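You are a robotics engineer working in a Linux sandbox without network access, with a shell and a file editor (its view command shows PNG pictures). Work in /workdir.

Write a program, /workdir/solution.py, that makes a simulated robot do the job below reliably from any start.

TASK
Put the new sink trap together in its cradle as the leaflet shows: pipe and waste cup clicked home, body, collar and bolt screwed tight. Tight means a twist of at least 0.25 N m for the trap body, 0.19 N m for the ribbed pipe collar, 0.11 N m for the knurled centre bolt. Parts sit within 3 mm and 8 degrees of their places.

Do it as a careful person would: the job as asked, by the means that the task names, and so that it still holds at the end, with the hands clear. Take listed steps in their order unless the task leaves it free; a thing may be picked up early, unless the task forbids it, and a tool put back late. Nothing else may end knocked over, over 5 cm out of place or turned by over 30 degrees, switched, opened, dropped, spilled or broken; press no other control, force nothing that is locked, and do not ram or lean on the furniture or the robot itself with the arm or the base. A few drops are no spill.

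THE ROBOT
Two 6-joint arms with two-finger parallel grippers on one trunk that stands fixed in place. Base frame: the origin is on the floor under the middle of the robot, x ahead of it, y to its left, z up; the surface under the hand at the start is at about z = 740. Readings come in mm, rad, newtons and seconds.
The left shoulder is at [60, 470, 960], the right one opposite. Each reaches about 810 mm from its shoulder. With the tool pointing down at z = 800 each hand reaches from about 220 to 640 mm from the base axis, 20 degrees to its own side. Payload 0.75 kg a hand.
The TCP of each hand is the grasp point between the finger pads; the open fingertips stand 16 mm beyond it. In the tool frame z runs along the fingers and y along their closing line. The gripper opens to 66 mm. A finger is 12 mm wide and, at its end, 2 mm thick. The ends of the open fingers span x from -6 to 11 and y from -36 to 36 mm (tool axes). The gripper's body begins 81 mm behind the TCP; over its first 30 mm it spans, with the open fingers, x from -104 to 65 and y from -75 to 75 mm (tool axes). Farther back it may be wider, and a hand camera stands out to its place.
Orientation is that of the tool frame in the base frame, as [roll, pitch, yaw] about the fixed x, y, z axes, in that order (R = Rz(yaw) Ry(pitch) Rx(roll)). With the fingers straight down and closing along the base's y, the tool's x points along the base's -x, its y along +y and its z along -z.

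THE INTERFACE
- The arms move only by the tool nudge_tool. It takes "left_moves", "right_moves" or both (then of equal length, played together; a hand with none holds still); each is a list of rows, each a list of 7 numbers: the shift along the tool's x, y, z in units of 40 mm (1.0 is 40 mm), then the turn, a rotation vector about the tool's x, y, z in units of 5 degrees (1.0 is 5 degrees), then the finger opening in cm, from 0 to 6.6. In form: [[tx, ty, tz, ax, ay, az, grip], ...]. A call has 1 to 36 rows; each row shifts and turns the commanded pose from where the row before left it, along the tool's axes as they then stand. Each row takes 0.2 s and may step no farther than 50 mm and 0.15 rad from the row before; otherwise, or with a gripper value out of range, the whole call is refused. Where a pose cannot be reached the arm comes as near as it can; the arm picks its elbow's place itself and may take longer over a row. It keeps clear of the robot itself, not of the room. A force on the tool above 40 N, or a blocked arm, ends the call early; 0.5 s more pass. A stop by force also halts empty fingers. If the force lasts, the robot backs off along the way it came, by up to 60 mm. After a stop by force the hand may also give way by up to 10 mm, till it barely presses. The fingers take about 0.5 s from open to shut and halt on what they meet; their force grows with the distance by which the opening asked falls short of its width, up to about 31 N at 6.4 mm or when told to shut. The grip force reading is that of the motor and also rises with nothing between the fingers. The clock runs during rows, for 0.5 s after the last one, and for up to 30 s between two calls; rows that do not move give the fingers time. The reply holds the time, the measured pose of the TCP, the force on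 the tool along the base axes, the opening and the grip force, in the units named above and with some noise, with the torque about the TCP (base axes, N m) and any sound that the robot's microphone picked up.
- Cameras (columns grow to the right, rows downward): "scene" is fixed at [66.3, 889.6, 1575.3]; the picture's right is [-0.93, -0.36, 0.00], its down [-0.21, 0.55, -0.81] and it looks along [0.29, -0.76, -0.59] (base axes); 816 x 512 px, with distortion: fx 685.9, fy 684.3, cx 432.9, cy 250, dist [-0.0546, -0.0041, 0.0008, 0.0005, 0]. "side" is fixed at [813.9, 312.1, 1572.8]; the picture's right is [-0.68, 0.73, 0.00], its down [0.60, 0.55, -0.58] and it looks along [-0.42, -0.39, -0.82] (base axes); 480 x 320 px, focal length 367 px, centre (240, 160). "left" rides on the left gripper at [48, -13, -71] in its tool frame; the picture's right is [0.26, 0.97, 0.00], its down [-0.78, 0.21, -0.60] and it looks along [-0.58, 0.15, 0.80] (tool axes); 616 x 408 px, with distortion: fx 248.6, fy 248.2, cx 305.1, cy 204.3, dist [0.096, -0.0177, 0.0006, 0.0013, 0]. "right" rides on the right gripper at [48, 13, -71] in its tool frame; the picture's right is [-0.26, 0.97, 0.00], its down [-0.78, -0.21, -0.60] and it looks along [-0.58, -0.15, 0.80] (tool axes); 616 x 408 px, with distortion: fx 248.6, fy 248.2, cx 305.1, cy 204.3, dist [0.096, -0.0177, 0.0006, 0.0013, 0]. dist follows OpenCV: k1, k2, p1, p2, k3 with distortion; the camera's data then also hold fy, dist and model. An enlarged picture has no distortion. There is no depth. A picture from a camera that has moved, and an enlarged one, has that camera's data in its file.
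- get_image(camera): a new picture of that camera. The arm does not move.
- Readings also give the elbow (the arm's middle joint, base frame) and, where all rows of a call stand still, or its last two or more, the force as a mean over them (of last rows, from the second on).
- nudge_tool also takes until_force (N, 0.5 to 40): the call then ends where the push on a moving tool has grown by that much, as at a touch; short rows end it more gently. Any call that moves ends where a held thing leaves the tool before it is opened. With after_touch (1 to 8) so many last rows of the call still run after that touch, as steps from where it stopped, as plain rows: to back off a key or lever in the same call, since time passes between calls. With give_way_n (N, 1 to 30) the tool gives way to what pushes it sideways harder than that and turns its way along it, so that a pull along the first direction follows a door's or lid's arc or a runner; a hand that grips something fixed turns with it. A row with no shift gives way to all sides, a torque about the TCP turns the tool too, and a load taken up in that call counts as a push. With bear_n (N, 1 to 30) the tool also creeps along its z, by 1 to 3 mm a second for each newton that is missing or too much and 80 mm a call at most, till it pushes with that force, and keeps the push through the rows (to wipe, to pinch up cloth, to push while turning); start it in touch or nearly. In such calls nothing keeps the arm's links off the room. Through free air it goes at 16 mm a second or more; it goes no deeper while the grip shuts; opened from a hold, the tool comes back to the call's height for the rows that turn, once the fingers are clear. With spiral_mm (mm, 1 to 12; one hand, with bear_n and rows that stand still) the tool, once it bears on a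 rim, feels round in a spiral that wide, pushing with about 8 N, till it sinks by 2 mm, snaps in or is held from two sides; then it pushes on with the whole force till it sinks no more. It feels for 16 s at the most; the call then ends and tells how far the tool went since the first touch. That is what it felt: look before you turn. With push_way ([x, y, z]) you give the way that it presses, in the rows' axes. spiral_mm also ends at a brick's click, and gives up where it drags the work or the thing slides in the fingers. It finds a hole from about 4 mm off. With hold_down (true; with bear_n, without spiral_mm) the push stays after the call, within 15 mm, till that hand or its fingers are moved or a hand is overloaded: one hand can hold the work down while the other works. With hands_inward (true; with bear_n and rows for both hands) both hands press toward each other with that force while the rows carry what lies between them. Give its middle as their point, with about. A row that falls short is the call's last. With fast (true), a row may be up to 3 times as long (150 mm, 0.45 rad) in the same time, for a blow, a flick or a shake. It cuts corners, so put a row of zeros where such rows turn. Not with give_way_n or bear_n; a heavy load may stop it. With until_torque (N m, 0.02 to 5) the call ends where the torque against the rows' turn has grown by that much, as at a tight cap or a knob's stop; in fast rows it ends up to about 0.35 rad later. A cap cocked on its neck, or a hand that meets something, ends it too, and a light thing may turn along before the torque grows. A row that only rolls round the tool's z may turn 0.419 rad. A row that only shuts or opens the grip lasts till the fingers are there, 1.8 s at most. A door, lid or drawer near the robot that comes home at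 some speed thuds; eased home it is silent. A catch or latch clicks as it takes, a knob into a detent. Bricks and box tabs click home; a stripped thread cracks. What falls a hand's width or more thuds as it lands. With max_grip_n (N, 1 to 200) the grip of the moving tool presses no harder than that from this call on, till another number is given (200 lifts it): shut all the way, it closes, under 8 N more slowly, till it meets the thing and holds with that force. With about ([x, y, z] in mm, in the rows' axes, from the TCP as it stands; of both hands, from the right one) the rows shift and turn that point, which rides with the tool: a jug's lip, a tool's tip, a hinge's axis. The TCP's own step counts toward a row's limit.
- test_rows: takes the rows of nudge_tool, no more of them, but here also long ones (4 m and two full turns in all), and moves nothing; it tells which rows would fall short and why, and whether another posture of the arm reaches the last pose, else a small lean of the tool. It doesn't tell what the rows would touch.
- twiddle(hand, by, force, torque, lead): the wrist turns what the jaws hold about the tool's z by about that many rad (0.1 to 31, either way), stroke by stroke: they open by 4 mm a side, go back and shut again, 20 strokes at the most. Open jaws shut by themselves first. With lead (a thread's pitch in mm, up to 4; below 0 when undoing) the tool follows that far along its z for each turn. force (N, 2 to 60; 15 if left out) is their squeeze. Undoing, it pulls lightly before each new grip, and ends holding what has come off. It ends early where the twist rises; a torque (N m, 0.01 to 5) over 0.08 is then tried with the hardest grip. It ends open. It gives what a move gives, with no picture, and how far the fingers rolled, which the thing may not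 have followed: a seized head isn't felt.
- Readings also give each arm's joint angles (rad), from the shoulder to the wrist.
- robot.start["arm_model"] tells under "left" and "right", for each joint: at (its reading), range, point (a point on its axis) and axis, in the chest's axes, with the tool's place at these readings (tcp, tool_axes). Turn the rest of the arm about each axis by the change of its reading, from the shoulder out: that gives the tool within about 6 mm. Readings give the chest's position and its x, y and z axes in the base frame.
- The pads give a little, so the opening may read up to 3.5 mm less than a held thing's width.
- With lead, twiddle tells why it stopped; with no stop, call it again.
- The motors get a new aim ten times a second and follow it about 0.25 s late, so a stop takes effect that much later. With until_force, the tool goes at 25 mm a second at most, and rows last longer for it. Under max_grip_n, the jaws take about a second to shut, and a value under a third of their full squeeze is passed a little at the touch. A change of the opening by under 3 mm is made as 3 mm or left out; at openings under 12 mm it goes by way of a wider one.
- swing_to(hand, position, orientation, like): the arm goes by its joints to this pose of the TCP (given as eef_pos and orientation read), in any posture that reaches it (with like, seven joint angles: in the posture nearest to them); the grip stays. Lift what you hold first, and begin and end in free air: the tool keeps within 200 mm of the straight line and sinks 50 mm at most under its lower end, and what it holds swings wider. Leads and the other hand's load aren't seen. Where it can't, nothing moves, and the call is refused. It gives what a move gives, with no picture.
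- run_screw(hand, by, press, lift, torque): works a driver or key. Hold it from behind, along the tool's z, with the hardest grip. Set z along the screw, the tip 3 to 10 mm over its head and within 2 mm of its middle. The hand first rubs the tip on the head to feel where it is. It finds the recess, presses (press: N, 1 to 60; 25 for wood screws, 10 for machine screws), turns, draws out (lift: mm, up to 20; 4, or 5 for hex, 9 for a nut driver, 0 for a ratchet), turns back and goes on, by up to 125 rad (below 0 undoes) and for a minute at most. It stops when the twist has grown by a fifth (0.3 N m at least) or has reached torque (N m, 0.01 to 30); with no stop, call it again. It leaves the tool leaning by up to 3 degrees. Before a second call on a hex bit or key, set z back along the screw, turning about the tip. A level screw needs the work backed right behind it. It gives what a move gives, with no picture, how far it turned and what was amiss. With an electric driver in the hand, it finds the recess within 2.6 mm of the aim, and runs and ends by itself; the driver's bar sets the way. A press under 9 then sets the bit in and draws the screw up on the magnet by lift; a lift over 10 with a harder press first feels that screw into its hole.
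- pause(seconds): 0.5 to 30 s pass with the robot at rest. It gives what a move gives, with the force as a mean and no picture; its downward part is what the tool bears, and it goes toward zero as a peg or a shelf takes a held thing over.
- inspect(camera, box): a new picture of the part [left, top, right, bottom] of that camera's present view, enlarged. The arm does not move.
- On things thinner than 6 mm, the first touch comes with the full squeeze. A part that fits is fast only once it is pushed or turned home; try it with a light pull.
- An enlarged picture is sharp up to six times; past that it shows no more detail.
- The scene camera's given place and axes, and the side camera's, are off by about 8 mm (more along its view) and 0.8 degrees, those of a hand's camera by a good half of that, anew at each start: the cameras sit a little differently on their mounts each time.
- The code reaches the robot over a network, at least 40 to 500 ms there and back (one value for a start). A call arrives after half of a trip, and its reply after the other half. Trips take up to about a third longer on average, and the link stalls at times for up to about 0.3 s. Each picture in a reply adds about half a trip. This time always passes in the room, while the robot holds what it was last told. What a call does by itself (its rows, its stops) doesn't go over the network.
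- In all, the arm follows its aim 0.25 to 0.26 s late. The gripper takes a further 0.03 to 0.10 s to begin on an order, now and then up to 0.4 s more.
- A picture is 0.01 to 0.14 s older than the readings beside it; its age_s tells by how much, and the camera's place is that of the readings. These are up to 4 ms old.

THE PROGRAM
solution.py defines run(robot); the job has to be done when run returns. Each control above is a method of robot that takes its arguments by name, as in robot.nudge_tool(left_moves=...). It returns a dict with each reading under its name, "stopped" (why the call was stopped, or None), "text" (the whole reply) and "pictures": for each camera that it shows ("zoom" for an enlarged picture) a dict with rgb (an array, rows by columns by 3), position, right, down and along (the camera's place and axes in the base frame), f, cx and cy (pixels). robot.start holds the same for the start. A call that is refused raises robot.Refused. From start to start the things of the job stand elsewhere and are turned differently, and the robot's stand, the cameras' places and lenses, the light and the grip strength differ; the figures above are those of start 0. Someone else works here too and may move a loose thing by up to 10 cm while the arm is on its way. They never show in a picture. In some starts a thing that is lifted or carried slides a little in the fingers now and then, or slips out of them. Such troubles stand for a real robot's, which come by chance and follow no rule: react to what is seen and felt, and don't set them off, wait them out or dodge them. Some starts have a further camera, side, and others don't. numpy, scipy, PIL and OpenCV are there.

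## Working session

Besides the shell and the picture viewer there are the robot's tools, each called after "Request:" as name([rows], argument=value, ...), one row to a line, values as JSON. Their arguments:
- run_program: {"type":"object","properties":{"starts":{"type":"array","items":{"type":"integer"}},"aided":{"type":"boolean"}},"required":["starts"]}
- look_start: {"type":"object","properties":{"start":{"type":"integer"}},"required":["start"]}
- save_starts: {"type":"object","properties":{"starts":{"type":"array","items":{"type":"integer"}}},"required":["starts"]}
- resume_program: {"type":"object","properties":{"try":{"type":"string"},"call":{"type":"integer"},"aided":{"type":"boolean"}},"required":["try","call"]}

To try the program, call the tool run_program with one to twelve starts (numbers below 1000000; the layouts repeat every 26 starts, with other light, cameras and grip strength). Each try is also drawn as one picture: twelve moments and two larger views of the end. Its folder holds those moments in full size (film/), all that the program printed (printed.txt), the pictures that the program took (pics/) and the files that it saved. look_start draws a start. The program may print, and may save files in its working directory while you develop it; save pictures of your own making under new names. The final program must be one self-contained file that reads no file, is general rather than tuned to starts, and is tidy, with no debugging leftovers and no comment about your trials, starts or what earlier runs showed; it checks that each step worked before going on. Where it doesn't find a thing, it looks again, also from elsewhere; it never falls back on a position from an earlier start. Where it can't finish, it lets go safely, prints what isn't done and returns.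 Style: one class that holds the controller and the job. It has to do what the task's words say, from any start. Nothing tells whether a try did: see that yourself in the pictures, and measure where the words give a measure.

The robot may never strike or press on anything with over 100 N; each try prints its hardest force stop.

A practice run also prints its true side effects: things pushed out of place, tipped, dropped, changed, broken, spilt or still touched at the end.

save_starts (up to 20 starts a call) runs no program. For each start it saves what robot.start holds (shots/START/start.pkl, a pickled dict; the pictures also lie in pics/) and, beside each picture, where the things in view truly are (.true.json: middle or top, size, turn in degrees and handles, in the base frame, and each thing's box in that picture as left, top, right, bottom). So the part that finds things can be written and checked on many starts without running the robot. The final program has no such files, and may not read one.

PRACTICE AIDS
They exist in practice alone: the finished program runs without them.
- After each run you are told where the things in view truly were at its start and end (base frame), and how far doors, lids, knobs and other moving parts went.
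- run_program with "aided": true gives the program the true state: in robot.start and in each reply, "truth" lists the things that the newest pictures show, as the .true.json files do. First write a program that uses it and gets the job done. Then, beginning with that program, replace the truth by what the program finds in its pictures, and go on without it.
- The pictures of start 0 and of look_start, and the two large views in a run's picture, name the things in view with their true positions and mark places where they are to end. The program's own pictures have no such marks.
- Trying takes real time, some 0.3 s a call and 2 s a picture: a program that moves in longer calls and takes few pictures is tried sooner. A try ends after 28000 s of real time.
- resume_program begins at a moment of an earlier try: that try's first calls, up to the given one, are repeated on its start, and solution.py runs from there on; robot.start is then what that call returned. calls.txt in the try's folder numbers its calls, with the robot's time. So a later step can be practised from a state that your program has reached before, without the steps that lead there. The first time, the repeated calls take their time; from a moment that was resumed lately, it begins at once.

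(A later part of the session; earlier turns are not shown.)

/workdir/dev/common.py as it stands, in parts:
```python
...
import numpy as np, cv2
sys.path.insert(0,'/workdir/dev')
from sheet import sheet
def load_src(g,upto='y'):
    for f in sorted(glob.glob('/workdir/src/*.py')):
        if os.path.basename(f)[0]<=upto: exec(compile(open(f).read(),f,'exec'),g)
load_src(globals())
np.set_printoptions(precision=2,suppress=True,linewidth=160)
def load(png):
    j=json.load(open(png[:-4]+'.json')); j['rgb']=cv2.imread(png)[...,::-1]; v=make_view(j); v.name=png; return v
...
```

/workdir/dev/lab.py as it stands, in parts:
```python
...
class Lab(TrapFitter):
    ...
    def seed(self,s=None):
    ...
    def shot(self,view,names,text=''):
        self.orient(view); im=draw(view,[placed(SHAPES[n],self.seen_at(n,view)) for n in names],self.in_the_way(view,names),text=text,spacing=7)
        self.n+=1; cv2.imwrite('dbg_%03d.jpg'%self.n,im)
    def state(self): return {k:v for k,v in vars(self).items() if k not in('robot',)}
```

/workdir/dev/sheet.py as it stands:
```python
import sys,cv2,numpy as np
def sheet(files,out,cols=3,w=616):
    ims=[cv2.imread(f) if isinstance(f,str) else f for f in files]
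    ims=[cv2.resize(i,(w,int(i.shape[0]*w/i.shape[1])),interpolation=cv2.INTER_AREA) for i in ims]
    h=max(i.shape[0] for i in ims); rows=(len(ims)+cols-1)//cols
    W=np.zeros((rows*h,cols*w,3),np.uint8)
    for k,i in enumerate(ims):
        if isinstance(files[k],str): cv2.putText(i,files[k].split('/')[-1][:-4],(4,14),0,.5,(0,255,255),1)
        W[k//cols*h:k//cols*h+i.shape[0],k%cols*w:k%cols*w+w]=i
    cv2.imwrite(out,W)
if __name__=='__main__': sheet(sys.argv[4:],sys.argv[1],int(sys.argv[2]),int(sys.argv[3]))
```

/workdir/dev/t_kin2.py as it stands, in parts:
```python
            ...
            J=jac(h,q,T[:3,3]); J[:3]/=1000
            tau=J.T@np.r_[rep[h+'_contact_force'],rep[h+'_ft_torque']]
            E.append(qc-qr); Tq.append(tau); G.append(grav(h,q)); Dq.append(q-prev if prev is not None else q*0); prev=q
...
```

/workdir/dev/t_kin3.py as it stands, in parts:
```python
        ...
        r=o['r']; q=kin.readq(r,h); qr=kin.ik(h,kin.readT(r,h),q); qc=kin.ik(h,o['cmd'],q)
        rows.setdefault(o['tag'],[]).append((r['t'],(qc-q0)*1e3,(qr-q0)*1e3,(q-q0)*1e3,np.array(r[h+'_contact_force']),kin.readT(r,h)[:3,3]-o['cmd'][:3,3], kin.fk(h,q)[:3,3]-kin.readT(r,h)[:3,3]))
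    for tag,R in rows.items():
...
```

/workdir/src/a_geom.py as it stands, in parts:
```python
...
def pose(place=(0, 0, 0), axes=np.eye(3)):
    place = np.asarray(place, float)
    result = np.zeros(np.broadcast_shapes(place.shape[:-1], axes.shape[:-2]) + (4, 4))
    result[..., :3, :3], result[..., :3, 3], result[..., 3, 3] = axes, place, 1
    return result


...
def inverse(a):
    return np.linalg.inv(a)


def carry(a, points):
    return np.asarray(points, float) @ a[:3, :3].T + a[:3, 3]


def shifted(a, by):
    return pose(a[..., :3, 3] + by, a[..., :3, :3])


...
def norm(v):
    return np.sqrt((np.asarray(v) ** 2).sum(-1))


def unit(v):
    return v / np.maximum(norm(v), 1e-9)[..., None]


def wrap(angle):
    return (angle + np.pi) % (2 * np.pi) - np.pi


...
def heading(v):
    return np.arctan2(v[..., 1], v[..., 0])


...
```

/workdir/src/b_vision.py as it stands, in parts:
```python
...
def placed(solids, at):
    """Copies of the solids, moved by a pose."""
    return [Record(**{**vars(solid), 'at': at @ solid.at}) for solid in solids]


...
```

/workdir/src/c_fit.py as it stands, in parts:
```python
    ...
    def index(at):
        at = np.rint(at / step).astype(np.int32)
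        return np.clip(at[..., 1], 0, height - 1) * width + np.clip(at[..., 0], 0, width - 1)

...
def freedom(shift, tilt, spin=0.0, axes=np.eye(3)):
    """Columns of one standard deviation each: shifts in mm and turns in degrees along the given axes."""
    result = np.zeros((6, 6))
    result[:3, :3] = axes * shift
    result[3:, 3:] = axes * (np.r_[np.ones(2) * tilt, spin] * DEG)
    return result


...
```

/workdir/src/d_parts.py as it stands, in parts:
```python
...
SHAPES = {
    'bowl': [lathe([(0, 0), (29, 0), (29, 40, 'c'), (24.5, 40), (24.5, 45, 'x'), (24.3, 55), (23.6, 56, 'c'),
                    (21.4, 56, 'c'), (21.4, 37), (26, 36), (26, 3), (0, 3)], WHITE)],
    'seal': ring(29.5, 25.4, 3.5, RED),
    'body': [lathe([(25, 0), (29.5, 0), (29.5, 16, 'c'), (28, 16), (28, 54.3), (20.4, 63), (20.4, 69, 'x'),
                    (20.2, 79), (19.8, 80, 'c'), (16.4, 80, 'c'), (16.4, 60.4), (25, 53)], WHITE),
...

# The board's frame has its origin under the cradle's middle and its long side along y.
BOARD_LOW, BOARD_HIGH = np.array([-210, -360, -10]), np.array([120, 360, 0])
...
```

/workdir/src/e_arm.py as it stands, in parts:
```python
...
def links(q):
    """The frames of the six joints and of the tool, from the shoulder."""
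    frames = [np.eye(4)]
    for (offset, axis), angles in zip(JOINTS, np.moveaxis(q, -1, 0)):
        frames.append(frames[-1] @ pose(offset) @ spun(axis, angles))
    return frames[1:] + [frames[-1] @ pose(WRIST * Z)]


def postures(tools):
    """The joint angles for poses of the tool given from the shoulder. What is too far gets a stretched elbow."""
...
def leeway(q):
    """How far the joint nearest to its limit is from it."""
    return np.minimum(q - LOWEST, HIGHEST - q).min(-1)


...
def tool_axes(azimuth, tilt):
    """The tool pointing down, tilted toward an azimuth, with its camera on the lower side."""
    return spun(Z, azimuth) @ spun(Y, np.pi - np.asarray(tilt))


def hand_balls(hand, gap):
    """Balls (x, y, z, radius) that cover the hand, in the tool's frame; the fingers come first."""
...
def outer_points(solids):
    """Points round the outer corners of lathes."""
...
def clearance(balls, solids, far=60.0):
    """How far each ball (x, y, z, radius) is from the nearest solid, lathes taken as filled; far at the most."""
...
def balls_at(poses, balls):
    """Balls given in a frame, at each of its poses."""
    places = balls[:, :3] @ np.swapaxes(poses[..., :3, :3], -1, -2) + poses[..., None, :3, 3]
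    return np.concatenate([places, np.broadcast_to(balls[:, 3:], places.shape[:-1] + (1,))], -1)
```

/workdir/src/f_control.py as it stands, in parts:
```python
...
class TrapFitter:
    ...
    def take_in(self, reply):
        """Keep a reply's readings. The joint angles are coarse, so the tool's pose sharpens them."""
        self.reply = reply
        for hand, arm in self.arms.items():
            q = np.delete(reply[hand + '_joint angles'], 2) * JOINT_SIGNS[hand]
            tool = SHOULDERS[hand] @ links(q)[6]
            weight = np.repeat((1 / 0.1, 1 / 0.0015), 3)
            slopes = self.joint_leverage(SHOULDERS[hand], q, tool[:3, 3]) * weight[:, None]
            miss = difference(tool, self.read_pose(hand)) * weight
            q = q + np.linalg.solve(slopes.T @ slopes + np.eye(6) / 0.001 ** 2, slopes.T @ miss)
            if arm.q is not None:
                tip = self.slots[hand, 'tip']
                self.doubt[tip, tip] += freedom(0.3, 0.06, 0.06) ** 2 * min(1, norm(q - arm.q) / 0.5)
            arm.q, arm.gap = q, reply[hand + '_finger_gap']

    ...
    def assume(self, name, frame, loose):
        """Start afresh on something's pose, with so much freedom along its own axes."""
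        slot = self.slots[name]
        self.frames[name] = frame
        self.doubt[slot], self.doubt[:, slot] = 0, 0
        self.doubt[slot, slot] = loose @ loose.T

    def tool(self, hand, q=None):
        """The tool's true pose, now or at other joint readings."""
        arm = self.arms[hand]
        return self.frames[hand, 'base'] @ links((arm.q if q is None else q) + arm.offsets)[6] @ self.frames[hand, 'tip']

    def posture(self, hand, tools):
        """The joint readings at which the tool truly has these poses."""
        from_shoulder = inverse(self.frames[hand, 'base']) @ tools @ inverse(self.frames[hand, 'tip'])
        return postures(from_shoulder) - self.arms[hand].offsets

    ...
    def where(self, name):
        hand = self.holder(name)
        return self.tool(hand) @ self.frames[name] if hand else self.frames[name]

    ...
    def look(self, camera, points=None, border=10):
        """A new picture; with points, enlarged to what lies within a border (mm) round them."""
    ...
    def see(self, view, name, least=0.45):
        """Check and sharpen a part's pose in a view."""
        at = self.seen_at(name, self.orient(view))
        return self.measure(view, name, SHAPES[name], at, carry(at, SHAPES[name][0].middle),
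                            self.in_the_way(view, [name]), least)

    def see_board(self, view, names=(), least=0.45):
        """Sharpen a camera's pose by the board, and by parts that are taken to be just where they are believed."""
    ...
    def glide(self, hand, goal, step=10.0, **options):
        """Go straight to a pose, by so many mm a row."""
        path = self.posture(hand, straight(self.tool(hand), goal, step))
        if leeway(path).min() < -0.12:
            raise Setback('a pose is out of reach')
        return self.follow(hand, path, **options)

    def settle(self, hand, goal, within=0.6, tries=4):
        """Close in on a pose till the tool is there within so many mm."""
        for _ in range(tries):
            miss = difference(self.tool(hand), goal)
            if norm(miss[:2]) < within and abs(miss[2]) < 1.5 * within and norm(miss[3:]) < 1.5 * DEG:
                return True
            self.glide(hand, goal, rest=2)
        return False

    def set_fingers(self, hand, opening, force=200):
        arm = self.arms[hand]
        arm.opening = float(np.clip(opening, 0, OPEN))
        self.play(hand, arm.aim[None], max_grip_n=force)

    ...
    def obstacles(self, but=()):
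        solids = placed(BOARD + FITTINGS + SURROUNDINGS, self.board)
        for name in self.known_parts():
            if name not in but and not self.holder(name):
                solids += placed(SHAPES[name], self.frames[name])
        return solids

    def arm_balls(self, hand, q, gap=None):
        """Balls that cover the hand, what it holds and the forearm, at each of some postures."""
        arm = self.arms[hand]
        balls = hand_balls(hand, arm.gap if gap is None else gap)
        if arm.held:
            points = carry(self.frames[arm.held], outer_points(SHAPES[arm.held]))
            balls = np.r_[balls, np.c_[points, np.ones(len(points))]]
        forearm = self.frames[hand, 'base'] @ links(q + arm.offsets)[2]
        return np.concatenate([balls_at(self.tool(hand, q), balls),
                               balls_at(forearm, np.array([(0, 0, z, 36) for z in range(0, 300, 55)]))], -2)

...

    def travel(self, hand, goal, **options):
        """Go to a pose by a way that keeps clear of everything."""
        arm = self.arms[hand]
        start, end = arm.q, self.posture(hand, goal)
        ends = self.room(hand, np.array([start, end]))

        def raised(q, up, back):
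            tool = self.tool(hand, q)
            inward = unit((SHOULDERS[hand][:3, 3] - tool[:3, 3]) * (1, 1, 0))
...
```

Request:
run_program(starts=[0,15], aided=true)

```text
start 0: the program ran to its end; ended at 135 s after 91 calls; force stops 0; side effects: none; picture: runs/011_start0/film.png
truly, at the start (base frame, mm): red bowl seal middle [400.0, 135.0, 761.0], turned -90.0 degrees; blue pipe washer middle [535.0, 155.0, 762.0], turned -90.0 degrees; black waste gasket middle [395.0, -180.0, 761.0], turned -90.0 degrees; waste flange middle [432.0, -384.0, 752.0], turned 83.0 degrees; domed stopper middle [621.0, -272.0, 761.0], turned 25.0 degrees; trap body middle [351.0, 257.0, 790.0], turned 91.0 degrees; tail pipe middle [581.0, 76.0, 797.0], turned -137.0 degrees; ribbed pipe collar middle [489.0, -90.0, 761.0], turned -108.0 degrees; waste cup middle [511.0, 87.0, 773.0], turned -76.0 degrees; knurled centre bolt middle [635.0, 23.0, 770.0], turned -77.0 degrees; trap bowl middle [525.0, -5.0, 778.0], turned -90.0 degrees; teal trap board middle [480.0, -5.0, 755.0], turned -90.0 degrees
truly, at the end (base frame, mm): red bowl seal middle [400.0, 135.0, 761.0], turned -90.0 degrees; blue pipe washer middle [535.0, 155.0, 762.0], turned -90.0 degrees; black waste gasket middle [395.0, -180.0, 761.0], turned -90.0 degrees; waste flange middle [432.0, -384.0, 752.0], turned 83.0 degrees; domed stopper middle [621.0, -272.0, 761.0], turned 25.0 degrees; trap body middle [351.0, 257.0, 790.0], turned 91.0 degrees; tail pipe middle [581.0, 76.0, 797.0], turned -137.0 degrees; ribbed pipe collar middle [489.0, -90.0, 761.0], turned -108.0 degrees; waste cup middle [511.0, 87.0, 773.0], turned -76.0 degrees; knurled centre bolt middle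 [635.0, 23.0, 770.0], turned -77.0 degrees; trap bowl middle [525.0, -5.0, 778.0], turned -90.0 degrees; teal trap board middle [480.0, -5.0, 755.0], turned -90.0 degrees; leaflet middle [762.0, -7.0, 873.0], turned -91.0 degrees
register scene 0.76 1384 0.0
register right 0.70 557 0.0
register left 0.75 1147 0.0
register side 0.74 1090 0.0
0 [1.1 0.2 2.3] [-0.4  0.2  0.9] [-0.2  1.2 -0.5] [0.4 0.2 0.6] [ 0.4 -0.8  0.2] [ 0.4 -0.5  0.3] [ 0.1 -0.1  0. ]
   board 0.73 1.6 [ 1.28  1.6   1.03 -0.24 -0.29 -0.32]
1 [-1.   0.4 -1.6] [ 0.6 -1.   2.8] [0.1 0.6 0.3] [ 0.2  0.  -0.7] [ 0.2 -0.1 -2.1] [-0.5  1.2 -0.2] [0.3 0.  0.3]
   board 0.75 1.8 [-0.06 -0.75  0.28  0.08 -0.04  0.04]
2 [-0.4 -0.3  1.4] [0.7 0.  0.5] [0.6 0.4 2.3] [-0.8 -0.7 -1.9] [0.6 0.9 0.8] [-0.8 -0.9 -0.6] [-0.   0.1  0.1]
   board 0.80 0.9 [ 0.    0.46  0.34  0.01 -0.05  0.04]
3 [-0.2  1.5 -2.2] [-0.   0.4  0.6] [ 0.3 -0.   1.9] [ 0.  -0.9 -1.9] [ 0.7  1.7 -0.3] [-0.1 -0.   1. ] [ 0.   0.  -0.3]
   board 0.70 1.4 [-0.03 -0.07 -0.19  0.14 -0.    0.02]
4 [ 0.3 -2.2  0.7] [ 0.9  0.1 -0.8] [-1.2 -0.1  0.8] [0.8 0.6 1.1] [-0.1 -0.3 -1.3] [-0.9  0.4 -1.1] [-0.3  0.1 -0.1]
   board 0.64 1.4 [ 0.12 -0.28 -0.19 -0.09 -0.05 -0.01]
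5 [-0.5 -1.4  2. ] [0.3 1.3 0.4] [0.6 0.4 3.6] [-0.4 -1.4 -2.1] [-0.4 -0.1 -1.3] [ 0.1  0.1 -1.5] [-0.1 -0.2  0.2]
   board 0.74 1.7 [ 0.18  0.22  0.1   0.01  0.08 -0.07]
6 [ 1.2 -0.6 -0.4] [-0.3  1.1  0.2] [-1.4 -0.1  0.2] [ 1.1 -0.8  1.9] [ 0.5 -0.3 -1.4] [-0.9  1.   1.5] [0.2 0.1 0.4]
7 [-0.8  0.9 -3.1] [1.  0.4 1.9] [-1.9 -1.5 -0.6] [0.9 1.  0.8] [ 1.3 -0.5  0.6] [-0.8  0.8  0.2] [0.2 0.2 0. ]
8 [ 1.1 -0.1 -1. ] [-0.5  0.1 -0.7] [-0.1  0.2 -0. ] [-0.2  0.6 -0.1] [0.6 0.1 0.6] [-1.4 -0.9 -2.2] [-0.1  0.4 -0.1]
9 [ 0.4 -0.3  1.5] [0.9 0.4 0.4] [0.7 0.6 1.5] [0.1 0.5 0.1] [-0.7 -1.1 -1.4] [-0.8 -0.8  0.2] [-0.1  0.   0.1]
10 [ 1.3 -1.4 -0.2] [-0.8  0.8 -0.8] [-0.1  0.3  0.4] [-0.   0.3  0.1] [ 0.6 -0.5  0.3] [-0.3 -1.   0. ] [-0.1  0.4 -0.2]
11 [-1.8  1.1 -0.1] [1.3 0.9 0.6] [ 0.9 -0.9 -0.4] [-0.8  0.2  0.2] [-0.3 -0.3  0.2] [ 0.6 -0.1 -0.4] [0.  0.1 0.1]
12 [ 0.2  0.5 -0.3] [-0.1 -0.7 -0.9] [1.7 0.8 3.5] [-3.5  0.2 -3.2] [0.5 0.2 0.2] [ 0.2 -0.3  0.6] [0.2 0.1 0. ]
13 [1.5 1.  0.8] [-1.   0.4  0.6] [ 0.  -1.3  0.7] [ 0.1 -1.  -1.2] [1.3 0.9 2.9] [-1.4 -0.3 -2.8] [-0.1  0.4  0.1]

start 15: the program ran to its end; ended at 150 s after 91 calls; force stops 0; side effects: none; picture: runs/011_start15/film.png
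truly, at the start (base frame, mm): red bowl seal middle [400.0, 135.0, 761.0], turned -90.0 degrees; blue pipe washer middle [535.0, 155.0, 762.0], turned -90.0 degrees; black waste gasket middle [395.0, -180.0, 761.0], turned -90.0 degrees; waste flange middle [453.0, -337.0, 757.0], turned 38.0 degrees; domed stopper middle [608.0, -321.0, 761.0], turned 152.0 degrees; trap body middle [496.0, 321.0, 790.0], turned 54.0 degrees; tail pipe middle [613.0, 289.0, 797.0], turned 161.0 degrees; ribbed pipe collar middle [444.0, -57.0, 761.0], turned 131.0 degrees; waste cup middle [332.0, -78.0, 773.0], turned 144.0 degrees; knurled centre bolt middle [632.0, -114.0, 770.0], turned -2.0 degrees; teal trap board middle [480.0, -5.0, 755.0], turned -90.0 degrees; trap bowl middle [525.0, -5.0, 778.0], turned -90.0 degrees
truly, at the end (base frame, mm): red bowl seal middle [400.0, 135.0, 761.0], turned -90.0 degrees; blue pipe washer middle [535.0, 155.0, 762.0], turned -90.0 degrees; black waste gasket middle [395.0, -180.0, 761.0], turned -90.0 degrees; waste flange middle [453.0, -337.0, 757.0], turned 38.0 degrees; domed stopper middle [608.0, -321.0, 761.0], turned 152.0 degrees; trap body middle [496.0, 321.0, 790.0], turned 54.0 degrees; tail pipe middle [613.0, 289.0, 797.0], turned 161.0 degrees; ribbed pipe collar middle [444.0, -57.0, 761.0], turned 131.0 degrees; waste cup middle [332.0, -78.0, 773.0], turned 144.0 degrees; knurled centre bolt middle [632.0, -114.0, 770.0], turned -2.0 degrees; trap bowl middle [525.0, -5.0, 778.0], turned -90.0 degrees; teal trap board middle [480.0, -5.0, 755.0], turned -90.0 degrees; leaflet middle [812.0, -82.0, 873.0], turned -78.0 degrees
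register scene 0.70 1250 0.0
register right 0.80 781 0.0
register left 0.75 736 0.0
register side 0.66 612 0.1
0 [1.9 1.2 2.2] [-2.1 -0.3  0.2] [ 1.2 -0.9  0.6] [1.3 1.3 1.9] [-0.7 -1.1 -2.2] [-2.5 -0.4 -1.9] [-0.   0.4  0. ]
   board 0.84 0.9 [ 2.14  1.42  0.38  0.27 -0.28 -0.32]
1 [0.8 1.4 4. ] [ 0.9 -1.  -1.4] [0.1 0.1 0.2] [ 0.   0.2 -0.7] [-0.5  1.2  0.8] [ 0.3 -0.1  0.3] [ 0.1 -0.2 -0.1]
   board 0.81 3.0 [ 0.13 -0.44  0.91  0.09 -0.18  0.01]
2 [ 0.2 -2.4  0.7] [-1.2  3.3 -0.4] [ 0.8 -1.3 -0.7] [0.4 0.3 1.6] [0.3 0.1 0.6] [-0.8 -0.1 -0.1] [0.  0.3 0.1]
   board 0.87 0.4 [-0.19  0.18 -0.27 -0.    0.01 -0.04]
3 [ 1.6  1.2 -3.7] [-0.9 -2.5  0.8] [-1.1  1.8  1.6] [ 1.9 -1.6 -0.8] [-0.9  0.7 -1.3] [ 0.1 -0.1 -0.4] [-0.1 -0.1 -0.2]
   board 0.82 1.6 [-0.06 -0.76 -0.02  0.08  0.    0.09]
4 [-1.6  0.6 -0.2] [ 1.4 -0.7  1.2] [1.  0.2 1.3] [0.3 0.1 0.7] [-0.7  0.8  0. ] [ 1.  -2.4 -1.3] [-0.3  0.2 -0.6]
   board 0.79 0.5 [ 0.28  0.14  0.22 -0.   -0.01  0.04]
5 [-1.6  2.7  0.7] [-0.6 -0.4 -0.8] [ 0.7 -0.2 -0.3] [-1.1  0.5  0.5] [-0.5 -0.8  2.1] [-0.6 -0.6  0.1] [ 0.  -0.1  0. ]
   board 0.82 0.7 [ 0.14 -0.13  0.   -0.05  0.03 -0.03]
6 [-1.1 -0.1 -0.7] [ 1.8 -0.4 -1.5] [-0.7  1.8 -0.4] [ 0.8 -0.6  0.5] [-2.   0.7 -1.1] [-0.5 -0.4 -0.6] [ 0.  -0.1  0.4]
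7 [0.7 0.9 3.6] [ 1.9 -2.2 -0.6] [-0.1  0.   0.5] [-0.3  0.5  1.3] [0.5 0.1 0. ] [-0.   0.1 -1. ] [-0.3 -0.1  0.2]
8 [-0.4 -0.8 -0.8] [-1.5  1.4 -1.3] [ 0.9 -0.9  1.2] [1.1 1.3 1.9] [-0.2 -0.9 -0.5] [ 0.1 -0.3  0. ] [0.  0.1 0. ]
9 [1.  0.1 0.2] [-1.7 -0.1 -1.6] [-0.1  0.2 -0.7] [ 0.4 -0.   1. ] [0.9 0.4 2.3] [-0.4  0.4 -0.1] [ 0.2 -0.2 -0. ]
10 [ 1.   1.6 -1.6] [-1.2 -1.2 -0.6] [-0.4 -0.6  0.4] [0.3 1.7 0.8] [ 0.8 -1.3 -1.3] [ 0.1  0.  -0.4] [-0.1 -0.1  0.2]
11 [-1.4 -2.1 -1.7] [ 0.4 -0.2  0.8] [0.2 0.2 0.6] [-0.8  1.   0.6] [ 0.8 -0.5  0.6] [ 0.4  0.1 -1.1] [-0.2  0.   0.1]
12 [-0.7  2.1  0.6] [ 0.6 -2.3 -1.8] [ 0.4 -0.   0.4] [0.3 0.5 1.4] [-1.   0.6  0. ] [-0.4 -0.6 -0.3] [-0.   0.1 -0.2]
13 [-0.2  2.7  1.9] [ 1.8 -1.6 -2.7] [0.2 0.6 1.6] [-1.5 -0.9 -1.5] [ 0.6 -0.8  0. ] [-0.9  0.5 -0.3] [-0.3  0.3 -0.1]
```

```bash
cd /workdir; python - <<'E'
s=open('src/f_control.py').read()
a=s.index('    def arm_balls'); b=s.index('    def travel')
s=s[:a]+'''    def arm_balls(self, hand, q, gap=None, load=True):
        """Balls that cover the hand, what it holds and the forearm, at each of some postures."""
        arm = self.arms[hand]
        balls = hand_balls(hand, arm.gap if gap is None else gap)
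        if arm.held and load:
            points = carry(self.frames[arm.held], outer_points(SHAPES[arm.held]))
            balls = np.r_[balls, np.c_[points, np.ones(len(points))]]
        forearm = self.frames[hand, 'base'] @ links(q + arm.offsets)[2]
        return np.concatenate([balls_at(self.tool(hand, q), balls),
                               balls_at(forearm, np.array([(0, 0, z, 36) for z in range(0, 300, 55)]))], -2)

    def room(self, hand, q):
        """The least distance between the arm and anything else, the other arm included, at each of some postures."""
        balls = self.arm_balls(hand, q)
        other = self.arm_balls(OTHER[hand], self.arms[OTHER[hand]].q)
        large, other = balls[:, balls[0, :, 3] > 3, None], other[other[:, 3] > 3]
        apart = norm(large[..., :3] - other[:, :3]) - large[..., 3] - other[:, 3] - 25
        return np.minimum(clearance(balls, self.obstacles()).min(-1), apart.min((-1, -2)))

    def awkwardness(self, hand, tools, gap, solids):
        """What speaks against each of some poses of the tool; infinite where it is out of reach or hits a solid."""
        q = self.posture(hand, tools)
        costs = np.full(q.shape[:-1], np.inf)
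        within = leeway(q) > 0
        if within.any():
            q = q[within]
            gaps = clearance(self.arm_balls(hand, q, gap, load=False), solids, 16.0)
            strain = np.maximum(0.45 - np.minimum(q - LOWEST, HIGHEST - q), 0)
            costs[within] = np.where(gaps.min(1) > 1.5, 0, np.inf) + 0.4 * np.exp(-gaps / 3).sum(1) \\
                + 8 * (strain ** 2).sum(1) + 0.04 * q[:, 3] ** 2 + 0.04 * q[:, 5] ** 2
        return costs

'''+s[b:]
s=s.replace("""    def settle(self, hand, goal, within=0.6, tries=4):""","""    def settle(self, hand, goal, within=1.0, tries=4):""")
open('src/f_control.py','w').write(s)
E
cat > src/g_job.py <<'E'

    # -------- taking parts

    @staticmethod
    def grips(name):
        """Poses of the tool that grip a part across its axis, in the part's frame, by tilt and azimuth."""
        part = PARTS[name]
        return pose(part.height * Z) @ tool_axes(AZIMUTHS, TILTS[:, None]) @ pose((-3, 0, -part.depth))

    @staticmethod
    def stand_off(tools):
        """Where the tool waits and looks before it closes in."""
        return shifted(tools, 45 * unit(Z - tools[..., :3, 2]))

    def pick_costs(self, hand, name, at):
        solids = self.obstacles([name]) + placed(SHAPES[name], at)
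        tools, gap = at @ self.grips(name), min(OPEN, PARTS[name].width + 16)
        return sum(weight * self.awkwardness(hand, poses, gap, solids)
                   for weight, poses in ((1, tools), (0.2, self.stand_off(tools)), (0.2, shifted(tools, 30 * Z))))

    def fit_costs(self, hand, name):
        solids = self.obstacles([name])
        tools, gap = self.seat(name) @ self.grips(name), min(OPEN, PARTS[name].width + 10)
        return sum(weight * self.awkwardness(hand, shifted(tools, rise * Z), gap, solids)
                   for weight, rise in ((0.7, 0), (0.7, PARTS[name].way + 10)))

    def seat(self, name):
        return pose(self.board[:3, 3] + PARTS[name].seat * Z)
E
python - <<'E'
s=open('/workdir/src/d_parts.py').read()
a=s.index("# The board's frame")
s=s[:a]+'''# For each part in the leaflet's order: the height and the width at which it is gripped, how far along the fingers
# it lies then, the height of its foot above the board in the finished trap, and how far it slides to get there.
PARTS = {
    'seal': Record(height=1.75, width=59, depth=11, seat=40, way=16),
    'body': Record(height=71, width=41, depth=6, seat=43, way=13),
    'pipe': Record(height=80, width=32, depth=4, seat=100, way=23),
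    'washer': Record(height=3.25, width=40, depth=10, seat=123, way=72),
    'collar': Record(height=13, width=52, depth=8, seat=110, way=85),
    'cup': Record(height=37, width=58, depth=7, seat=177, way=18),
    'gasket': Record(height=2.25, width=59, depth=11, seat=221, way=3),
    'flange': Record(height=13.3, width=60, depth=10, seat=213, way=13),
    'bolt': Record(height=30, width=18, depth=9, seat=205, way=22),
    'stopper': Record(height=15.2, width=54, depth=9, seat=233, way=12),
}
TILTS, AZIMUTHS = np.arange(0, 66, 5) * DEG, np.arange(0, 360, 7.5) * DEG

'''+s[a:]
open('/workdir/src/d_parts.py','w').write(s)
E
cat >> dev/lab.py <<'E'
    def plan(self,h,name,tilt=None):
        a,b=self.pick_costs(h,name,self.frames[name]),self.fit_costs(h,name)
        c=a.min(1)+b.min(1)+.5*(TILTS-.6)**2; i=np.argmin(c) if tilt is None else np.argmin(abs(TILTS-tilt*DEG))
        print('plan',h,name,'tilt %d'%round(TILTS[i]/DEG),'costs',a.min(1)[i].round(2),b.min(1)[i].round(2),'az',AZIMUTHS[a[i].argmin()]/DEG,AZIMUTHS[b[i].argmin()]/DEG)
        G=self.grips(name)[i]; return G[a[i].argmin()],G[b[i].argmin()]
    def pts(self,name): return carry(self.where(name),outer_points(SHAPES[name]))
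    def loosen(self,name,shift,tilt,spin=0):
        s=self.slots[name]; self.doubt[s,s]+=freedom(shift,tilt,spin)**2
    def rep(self,v,name,tag='',least=.45):
        r=self.see(v,name,least); T=self.where(name)
        print('  see',name,tag,v.camera,'%.2f n%d st%.1f'%(r.score,r.count,r.strain),'at',(T[:3,3]-self.board[:3,3]).round(1),'tilt',(T[:2,2]/DEG).round(1),'yaw %.0f'%(heading(T[:3,0])/DEG) if name=='body' else '')
        return r
    def near(self,h,name,G):
        self.arms[h].opening=min(OPEN,PARTS[name].width+16)
        self.travel(h,self.stand_off(self.frames[name]@G),rest=2)
        self.loosen(name,(1,1,.1),.1)
        v=self.look(h,self.pts(name)); self.rep(v,name,'near'); self.shot(v,[name],'near')
        T=self.frames[name]@G; self.glide(h,T,8,rest=2); self.settle(h,T,1.2)
    def hold(self,h,name,shift=1.5,tilt=3):
        self.assume(name,inverse(self.tool(h))@self.frames[name],freedom(shift,tilt,3*(name=='body'))); self.arms[h].held=name
    def drop(self,h,shift=1.5,tilt=3):
        name=self.arms[h].held; T=self.where(name); self.arms[h].held=None; self.assume(name,T,freedom(shift,tilt,3*(name=='body')))
    def say(self,h,tag=''):
        r=self.reply; extra=[l for l in r['text'].split('\n') if not l.startswith(('left_','right_','t:','chest','left joints','right joints'))]
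        print('  >',tag,'t',r['t'],'gap',r[h+'_finger_gap'],'gf',r[h+'_grip_force'],'F',r[h+'_contact_force'],'Tq',r[h+'_ft_torque'],'tcp',(self.tool(h)[:3,3]-self.board[:3,3]).round(1),*extra)
    def park(self,h): self.travel(h,pose((280,400*(1 if h=='left' else -1),1030))@tool_axes(0,.1),relax=True)
    def watch(self,h,P,dist=230,elev=12):
        """put the camera of hand h where it sees P from the side"""
        az=AZIMUTHS[:,None]; tl=np.array([30,40,50])*DEG; R=tool_axes(az,tl)
        eye=P-dist*np.stack([np.cos(az)*np.cos(elev*DEG),np.sin(az)*np.cos(elev*DEG),-np.sin(elev*DEG)+0*az],-1)
        T=shifted(R,eye-(R@self.arms[h].mount)[...,:3,3]); c=self.awkwardness(h,T,66,self.obstacles())+(wrap(az-heading(P-SHOULDERS[h][:3,3])))**2+(tl-(54-elev-16)*DEG)**2*3
        self.travel(h,T[np.unravel_index(c.argmin(),c.shape)],relax=True)
    def save(self,tag): pickle.dump(self.state(),open(f'/workdir/dev/state_{tag}.pkl','wb')); print('saved',tag,self.reply['t'])
    @classmethod
    def resume(cls,robot,tag):
        L=cls.__new__(cls); vars(L).update(pickle.load(open(f'/workdir/dev/state_{tag}.pkl','rb'))); L.robot=robot; return L
E
sed -i 's/^load_src(globals())/load_src(globals())/' dev/common.py
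python - <<'E'
s=open('/workdir/dev/common.py').read()
a=s.index('def load_src'); b=s.index('load_src(globals())')
s=s[:a]+'''def load_src(g):
    text=''.join(open(f).read() for f in sorted(glob.glob('/workdir/src/*.py')))
    path='/tmp/all_src_%d.py'%os.getuid()
    if not os.path.exists(path) or open(path).read()!=text: open(path,'w').write(text)
    exec(compile(text,path,'exec'),g)
'''+s[b:]
open('/workdir/dev/common.py','w').write(s)
E
cat > solution.py <<'E'
import sys; sys.path.insert(0,'/workdir/dev')
from lab import *
def run(robot):
    L=Lab(robot); L.seed(); h='left'; o='right'
    L.watch(o,L.board[:3,3]+70*Z,260,22)
    v=L.look(o); L.see_board(v,['bowl'])
    G,G2=L.plan(h,'seal'); L.near(h,'seal',G); L.say(h,'at seal')
    L.save('seal0')
    for op in (61.5,58.3,55):
        L.set_fingers(h,op); L.say(h,'op %.1f'%op); v=L.look(h,L.pts('seal')); L.rep(v,'seal'); L.shot(v,['seal'],'op %.1f'%op)
    L.set_fingers(h,66); L.set_fingers(h,0,force=1); L.say(h,'1N'); v=L.look(h,L.pts('seal'));L.shot(v,['seal'],'1N')
    L.set_fingers(h,66); L.set_fingers(h,57.5); L.say(h,'57.5'); L.hold(h,'seal')
    L.glide(h,shifted(L.tool(h),30*Z)); v=L.look(h,L.pts('seal')); L.rep(v,'seal','lift'); L.shot(v,['seal'],'lifted')
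    goal=lambda up: shifted(L.seat('seal'),up*Z)@G2@inverse(G)@inverse(L.frames['seal'])
    L.travel(h,goal(26),rest=2); L.loosen('bowl',.5,.3); L.loosen('seal',.5,1)
    v=L.look(h,np.r_[L.pts('seal'),L.pts('bowl')]); L.rep(v,'bowl'); L.rep(v,'seal'); L.shot(v,['seal','bowl'])
    v=L.look(o,np.r_[L.pts('seal'),L.pts('bowl')]); L.rep(v,'bowl'); L.rep(v,'seal'); L.shot(v,['seal','bowl'])
    L.settle(h,goal(19),.7); L.say(h); L.glide(h,goal(4),4); L.say(h,'down')
    v=L.look(o,np.r_[L.pts('seal'),L.pts('bowl')]); L.rep(v,'seal'); L.shot(v,['seal','bowl'])
    L.set_fingers(h,66); L.say(h,'open'); L.drop(h,3,3); L.glide(h,L.stand_off(L.tool(h)))
    v=L.look(o,np.r_[L.pts('seal'),L.pts('bowl')]); L.rep(v,'seal'); L.shot(v,['seal','bowl'])
    L.save('seal1')
E
```

```text
(no output)
```

Request:
run_program(starts=[0], aided=true)

```text
start 0: the program ran to its end; ended at 38 s after 29 calls; force stops 0; side effects: none; picture: runs/012_start0/film.png
truly, at the start (base frame, mm): red bowl seal middle [400.0, 135.0, 761.0], turned -90.0 degrees; blue pipe washer middle [535.0, 155.0, 762.0], turned -90.0 degrees; black waste gasket middle [395.0, -180.0, 761.0], turned -90.0 degrees; waste flange middle [432.0, -384.0, 752.0], turned 83.0 degrees; domed stopper middle [621.0, -272.0, 761.0], turned 25.0 degrees; trap body middle [351.0, 257.0, 790.0], turned 91.0 degrees; tail pipe middle [581.0, 76.0, 797.0], turned -137.0 degrees; ribbed pipe collar middle [489.0, -90.0, 761.0], turned -108.0 degrees; waste cup middle [511.0, 87.0, 773.0], turned -76.0 degrees; knurled centre bolt middle [635.0, 23.0, 770.0], turned -77.0 degrees; trap bowl middle [525.0, -5.0, 778.0], turned -90.0 degrees; teal trap board middle [480.0, -5.0, 755.0],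 turned -90.0 degrees
truly, at the end (base frame, mm): red bowl seal middle [422.0, 96.0, 757.0], turned -106.0 degrees; blue pipe washer middle [535.0, 155.0, 762.0], turned -90.0 degrees; black waste gasket middle [395.0, -180.0, 761.0], turned -90.0 degrees; waste flange middle [432.0, -384.0, 752.0], turned 83.0 degrees; domed stopper middle [621.0, -272.0, 761.0], turned 25.0 degrees; trap body middle [351.0, 257.0, 790.0], turned 91.0 degrees; tail pipe middle [581.0, 76.0, 797.0], turned -137.0 degrees; ribbed pipe collar middle [489.0, -90.0, 761.0], turned -108.0 degrees; waste cup middle [511.0, 87.0, 773.0], turned -76.0 degrees; knurled centre bolt middle [635.0, 23.0, 770.0], turned -77.0 degrees; trap bowl middle [526.0, -5.0, 778.0], turned -89.0 degrees; teal trap board middle [480.0, -5.0, 755.0], turned -90.0 degrees; leaflet middle [762.0, -7.0, 873.0], turned -91.0 degrees
register scene 0.76 1384 0.0
register right 0.70 557 0.0
register left 0.75 1147 0.0
register side 0.74 1090 0.0
plan left seal tilt 35 costs 1.35 1.21 az 7.499999999999999 315.0
  see seal near left 0.87 n241 st1.3 at [-124.9  140.3    9. ] tilt [-0.  0.] 
  > at seal t 13.7 gap 66.1 gf 0.1 F [-2.5, 3.0, 1.2] Tq [0.06, -0.02, 0.1] tcp [-127.8  139.7   21.6]
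saved seal0 13.7
  > op 61.5 t 14.8 gap 62.1 gf 0.1 F [-1.5, 1.7, 1.7] Tq [0.06, 0.02, 0.03] tcp [-126.8  139.4   20.7]
  see seal  left 0.87 n241 st1.1 at [-124.8  140.4    9. ] tilt [-0.  0.] 
  > op 58.3 t 16.2 gap 58.0 gf 0.2 F [-2.7, 3.2, 1.0] Tq [-0.04, 0.01, -0.07] tcp [-126.1  138.7   20.7]
  see seal  left 0.83 n229 st58.9 at [-124.8  140.4    9. ] tilt [-0.  0.] 
  > op 55.0 t 18.0 gap 53.4 gf 1.3 F [-0.3, 1.3, 2.4] Tq [0.05, 0.0, 0.11] tcp [-125.3  138.6   21.2]
  see seal  left 0.30 n214 st2.7 at [-124.8  140.4    9. ] tilt [-0.  0.] 
  > 1N t 20.6 gap 47.8 gf 1.5 F [-0.6, 0.9, 2.3] Tq [0.04, 0.04, 0.0] tcp [-125.6  138.4   20.8]
  > 57.5 t 22.7 gap 57.1 gf 0.2 F [-1.8, 2.4, 1.3] Tq [-0.12, 0.06, -0.06] tcp [-125.7  138.9   20.5]
  see seal lift left 0.89 n219 st7.5 at [-122.7  140.1   34.4] tilt [-0.6  0.4] 
  see bowl  left 0.82 n288 st0.6 at [-0.  -0.1 -0. ] tilt [ 0.1 -0.1] 
  see seal  left 0.02 n218 st0.1 at [-0.3 -0.9 67.5] tilt [-0.6 -0.1] 
  see bowl  right 0.73 n270 st4.0 at [-0.2 -0.5  0.1] tilt [-0.1 -0.1] 
  see seal  right 0.01 n130 st0.2 at [-0.6 -1.3 67.7] tilt [-0.6 -0.1] 
  >  t 33.5 gap 57.1 gf 0.1 F [-2.8, 3.6, 0.6] Tq [0.06, 0.07, 0.01] tcp [-2.1  2.5 73.8]
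  > down t 35.1 gap 57.1 gf 0.0 F [-5.3, 4.6, 4.0] Tq [0.07, 0.1, 0.0] tcp [-2.7  3.  58. ]
  see seal  right 0.02 n45 st0.0 at [-0.6  1.1 43.2] tilt [ 0.4 -0.3] 
  > open t 36.2 gap 66.1 gf 0.0 F [-0.1, 0.5, 1.9] Tq [0.11, 0.03, -0.02] tcp [-2.7  1.9 55.1]
  see seal  right 0.05 n103 st0.1 at [-0.6 -0.  40.4] tilt [ 0.2 -0.1] 
saved seal1 38.0
```

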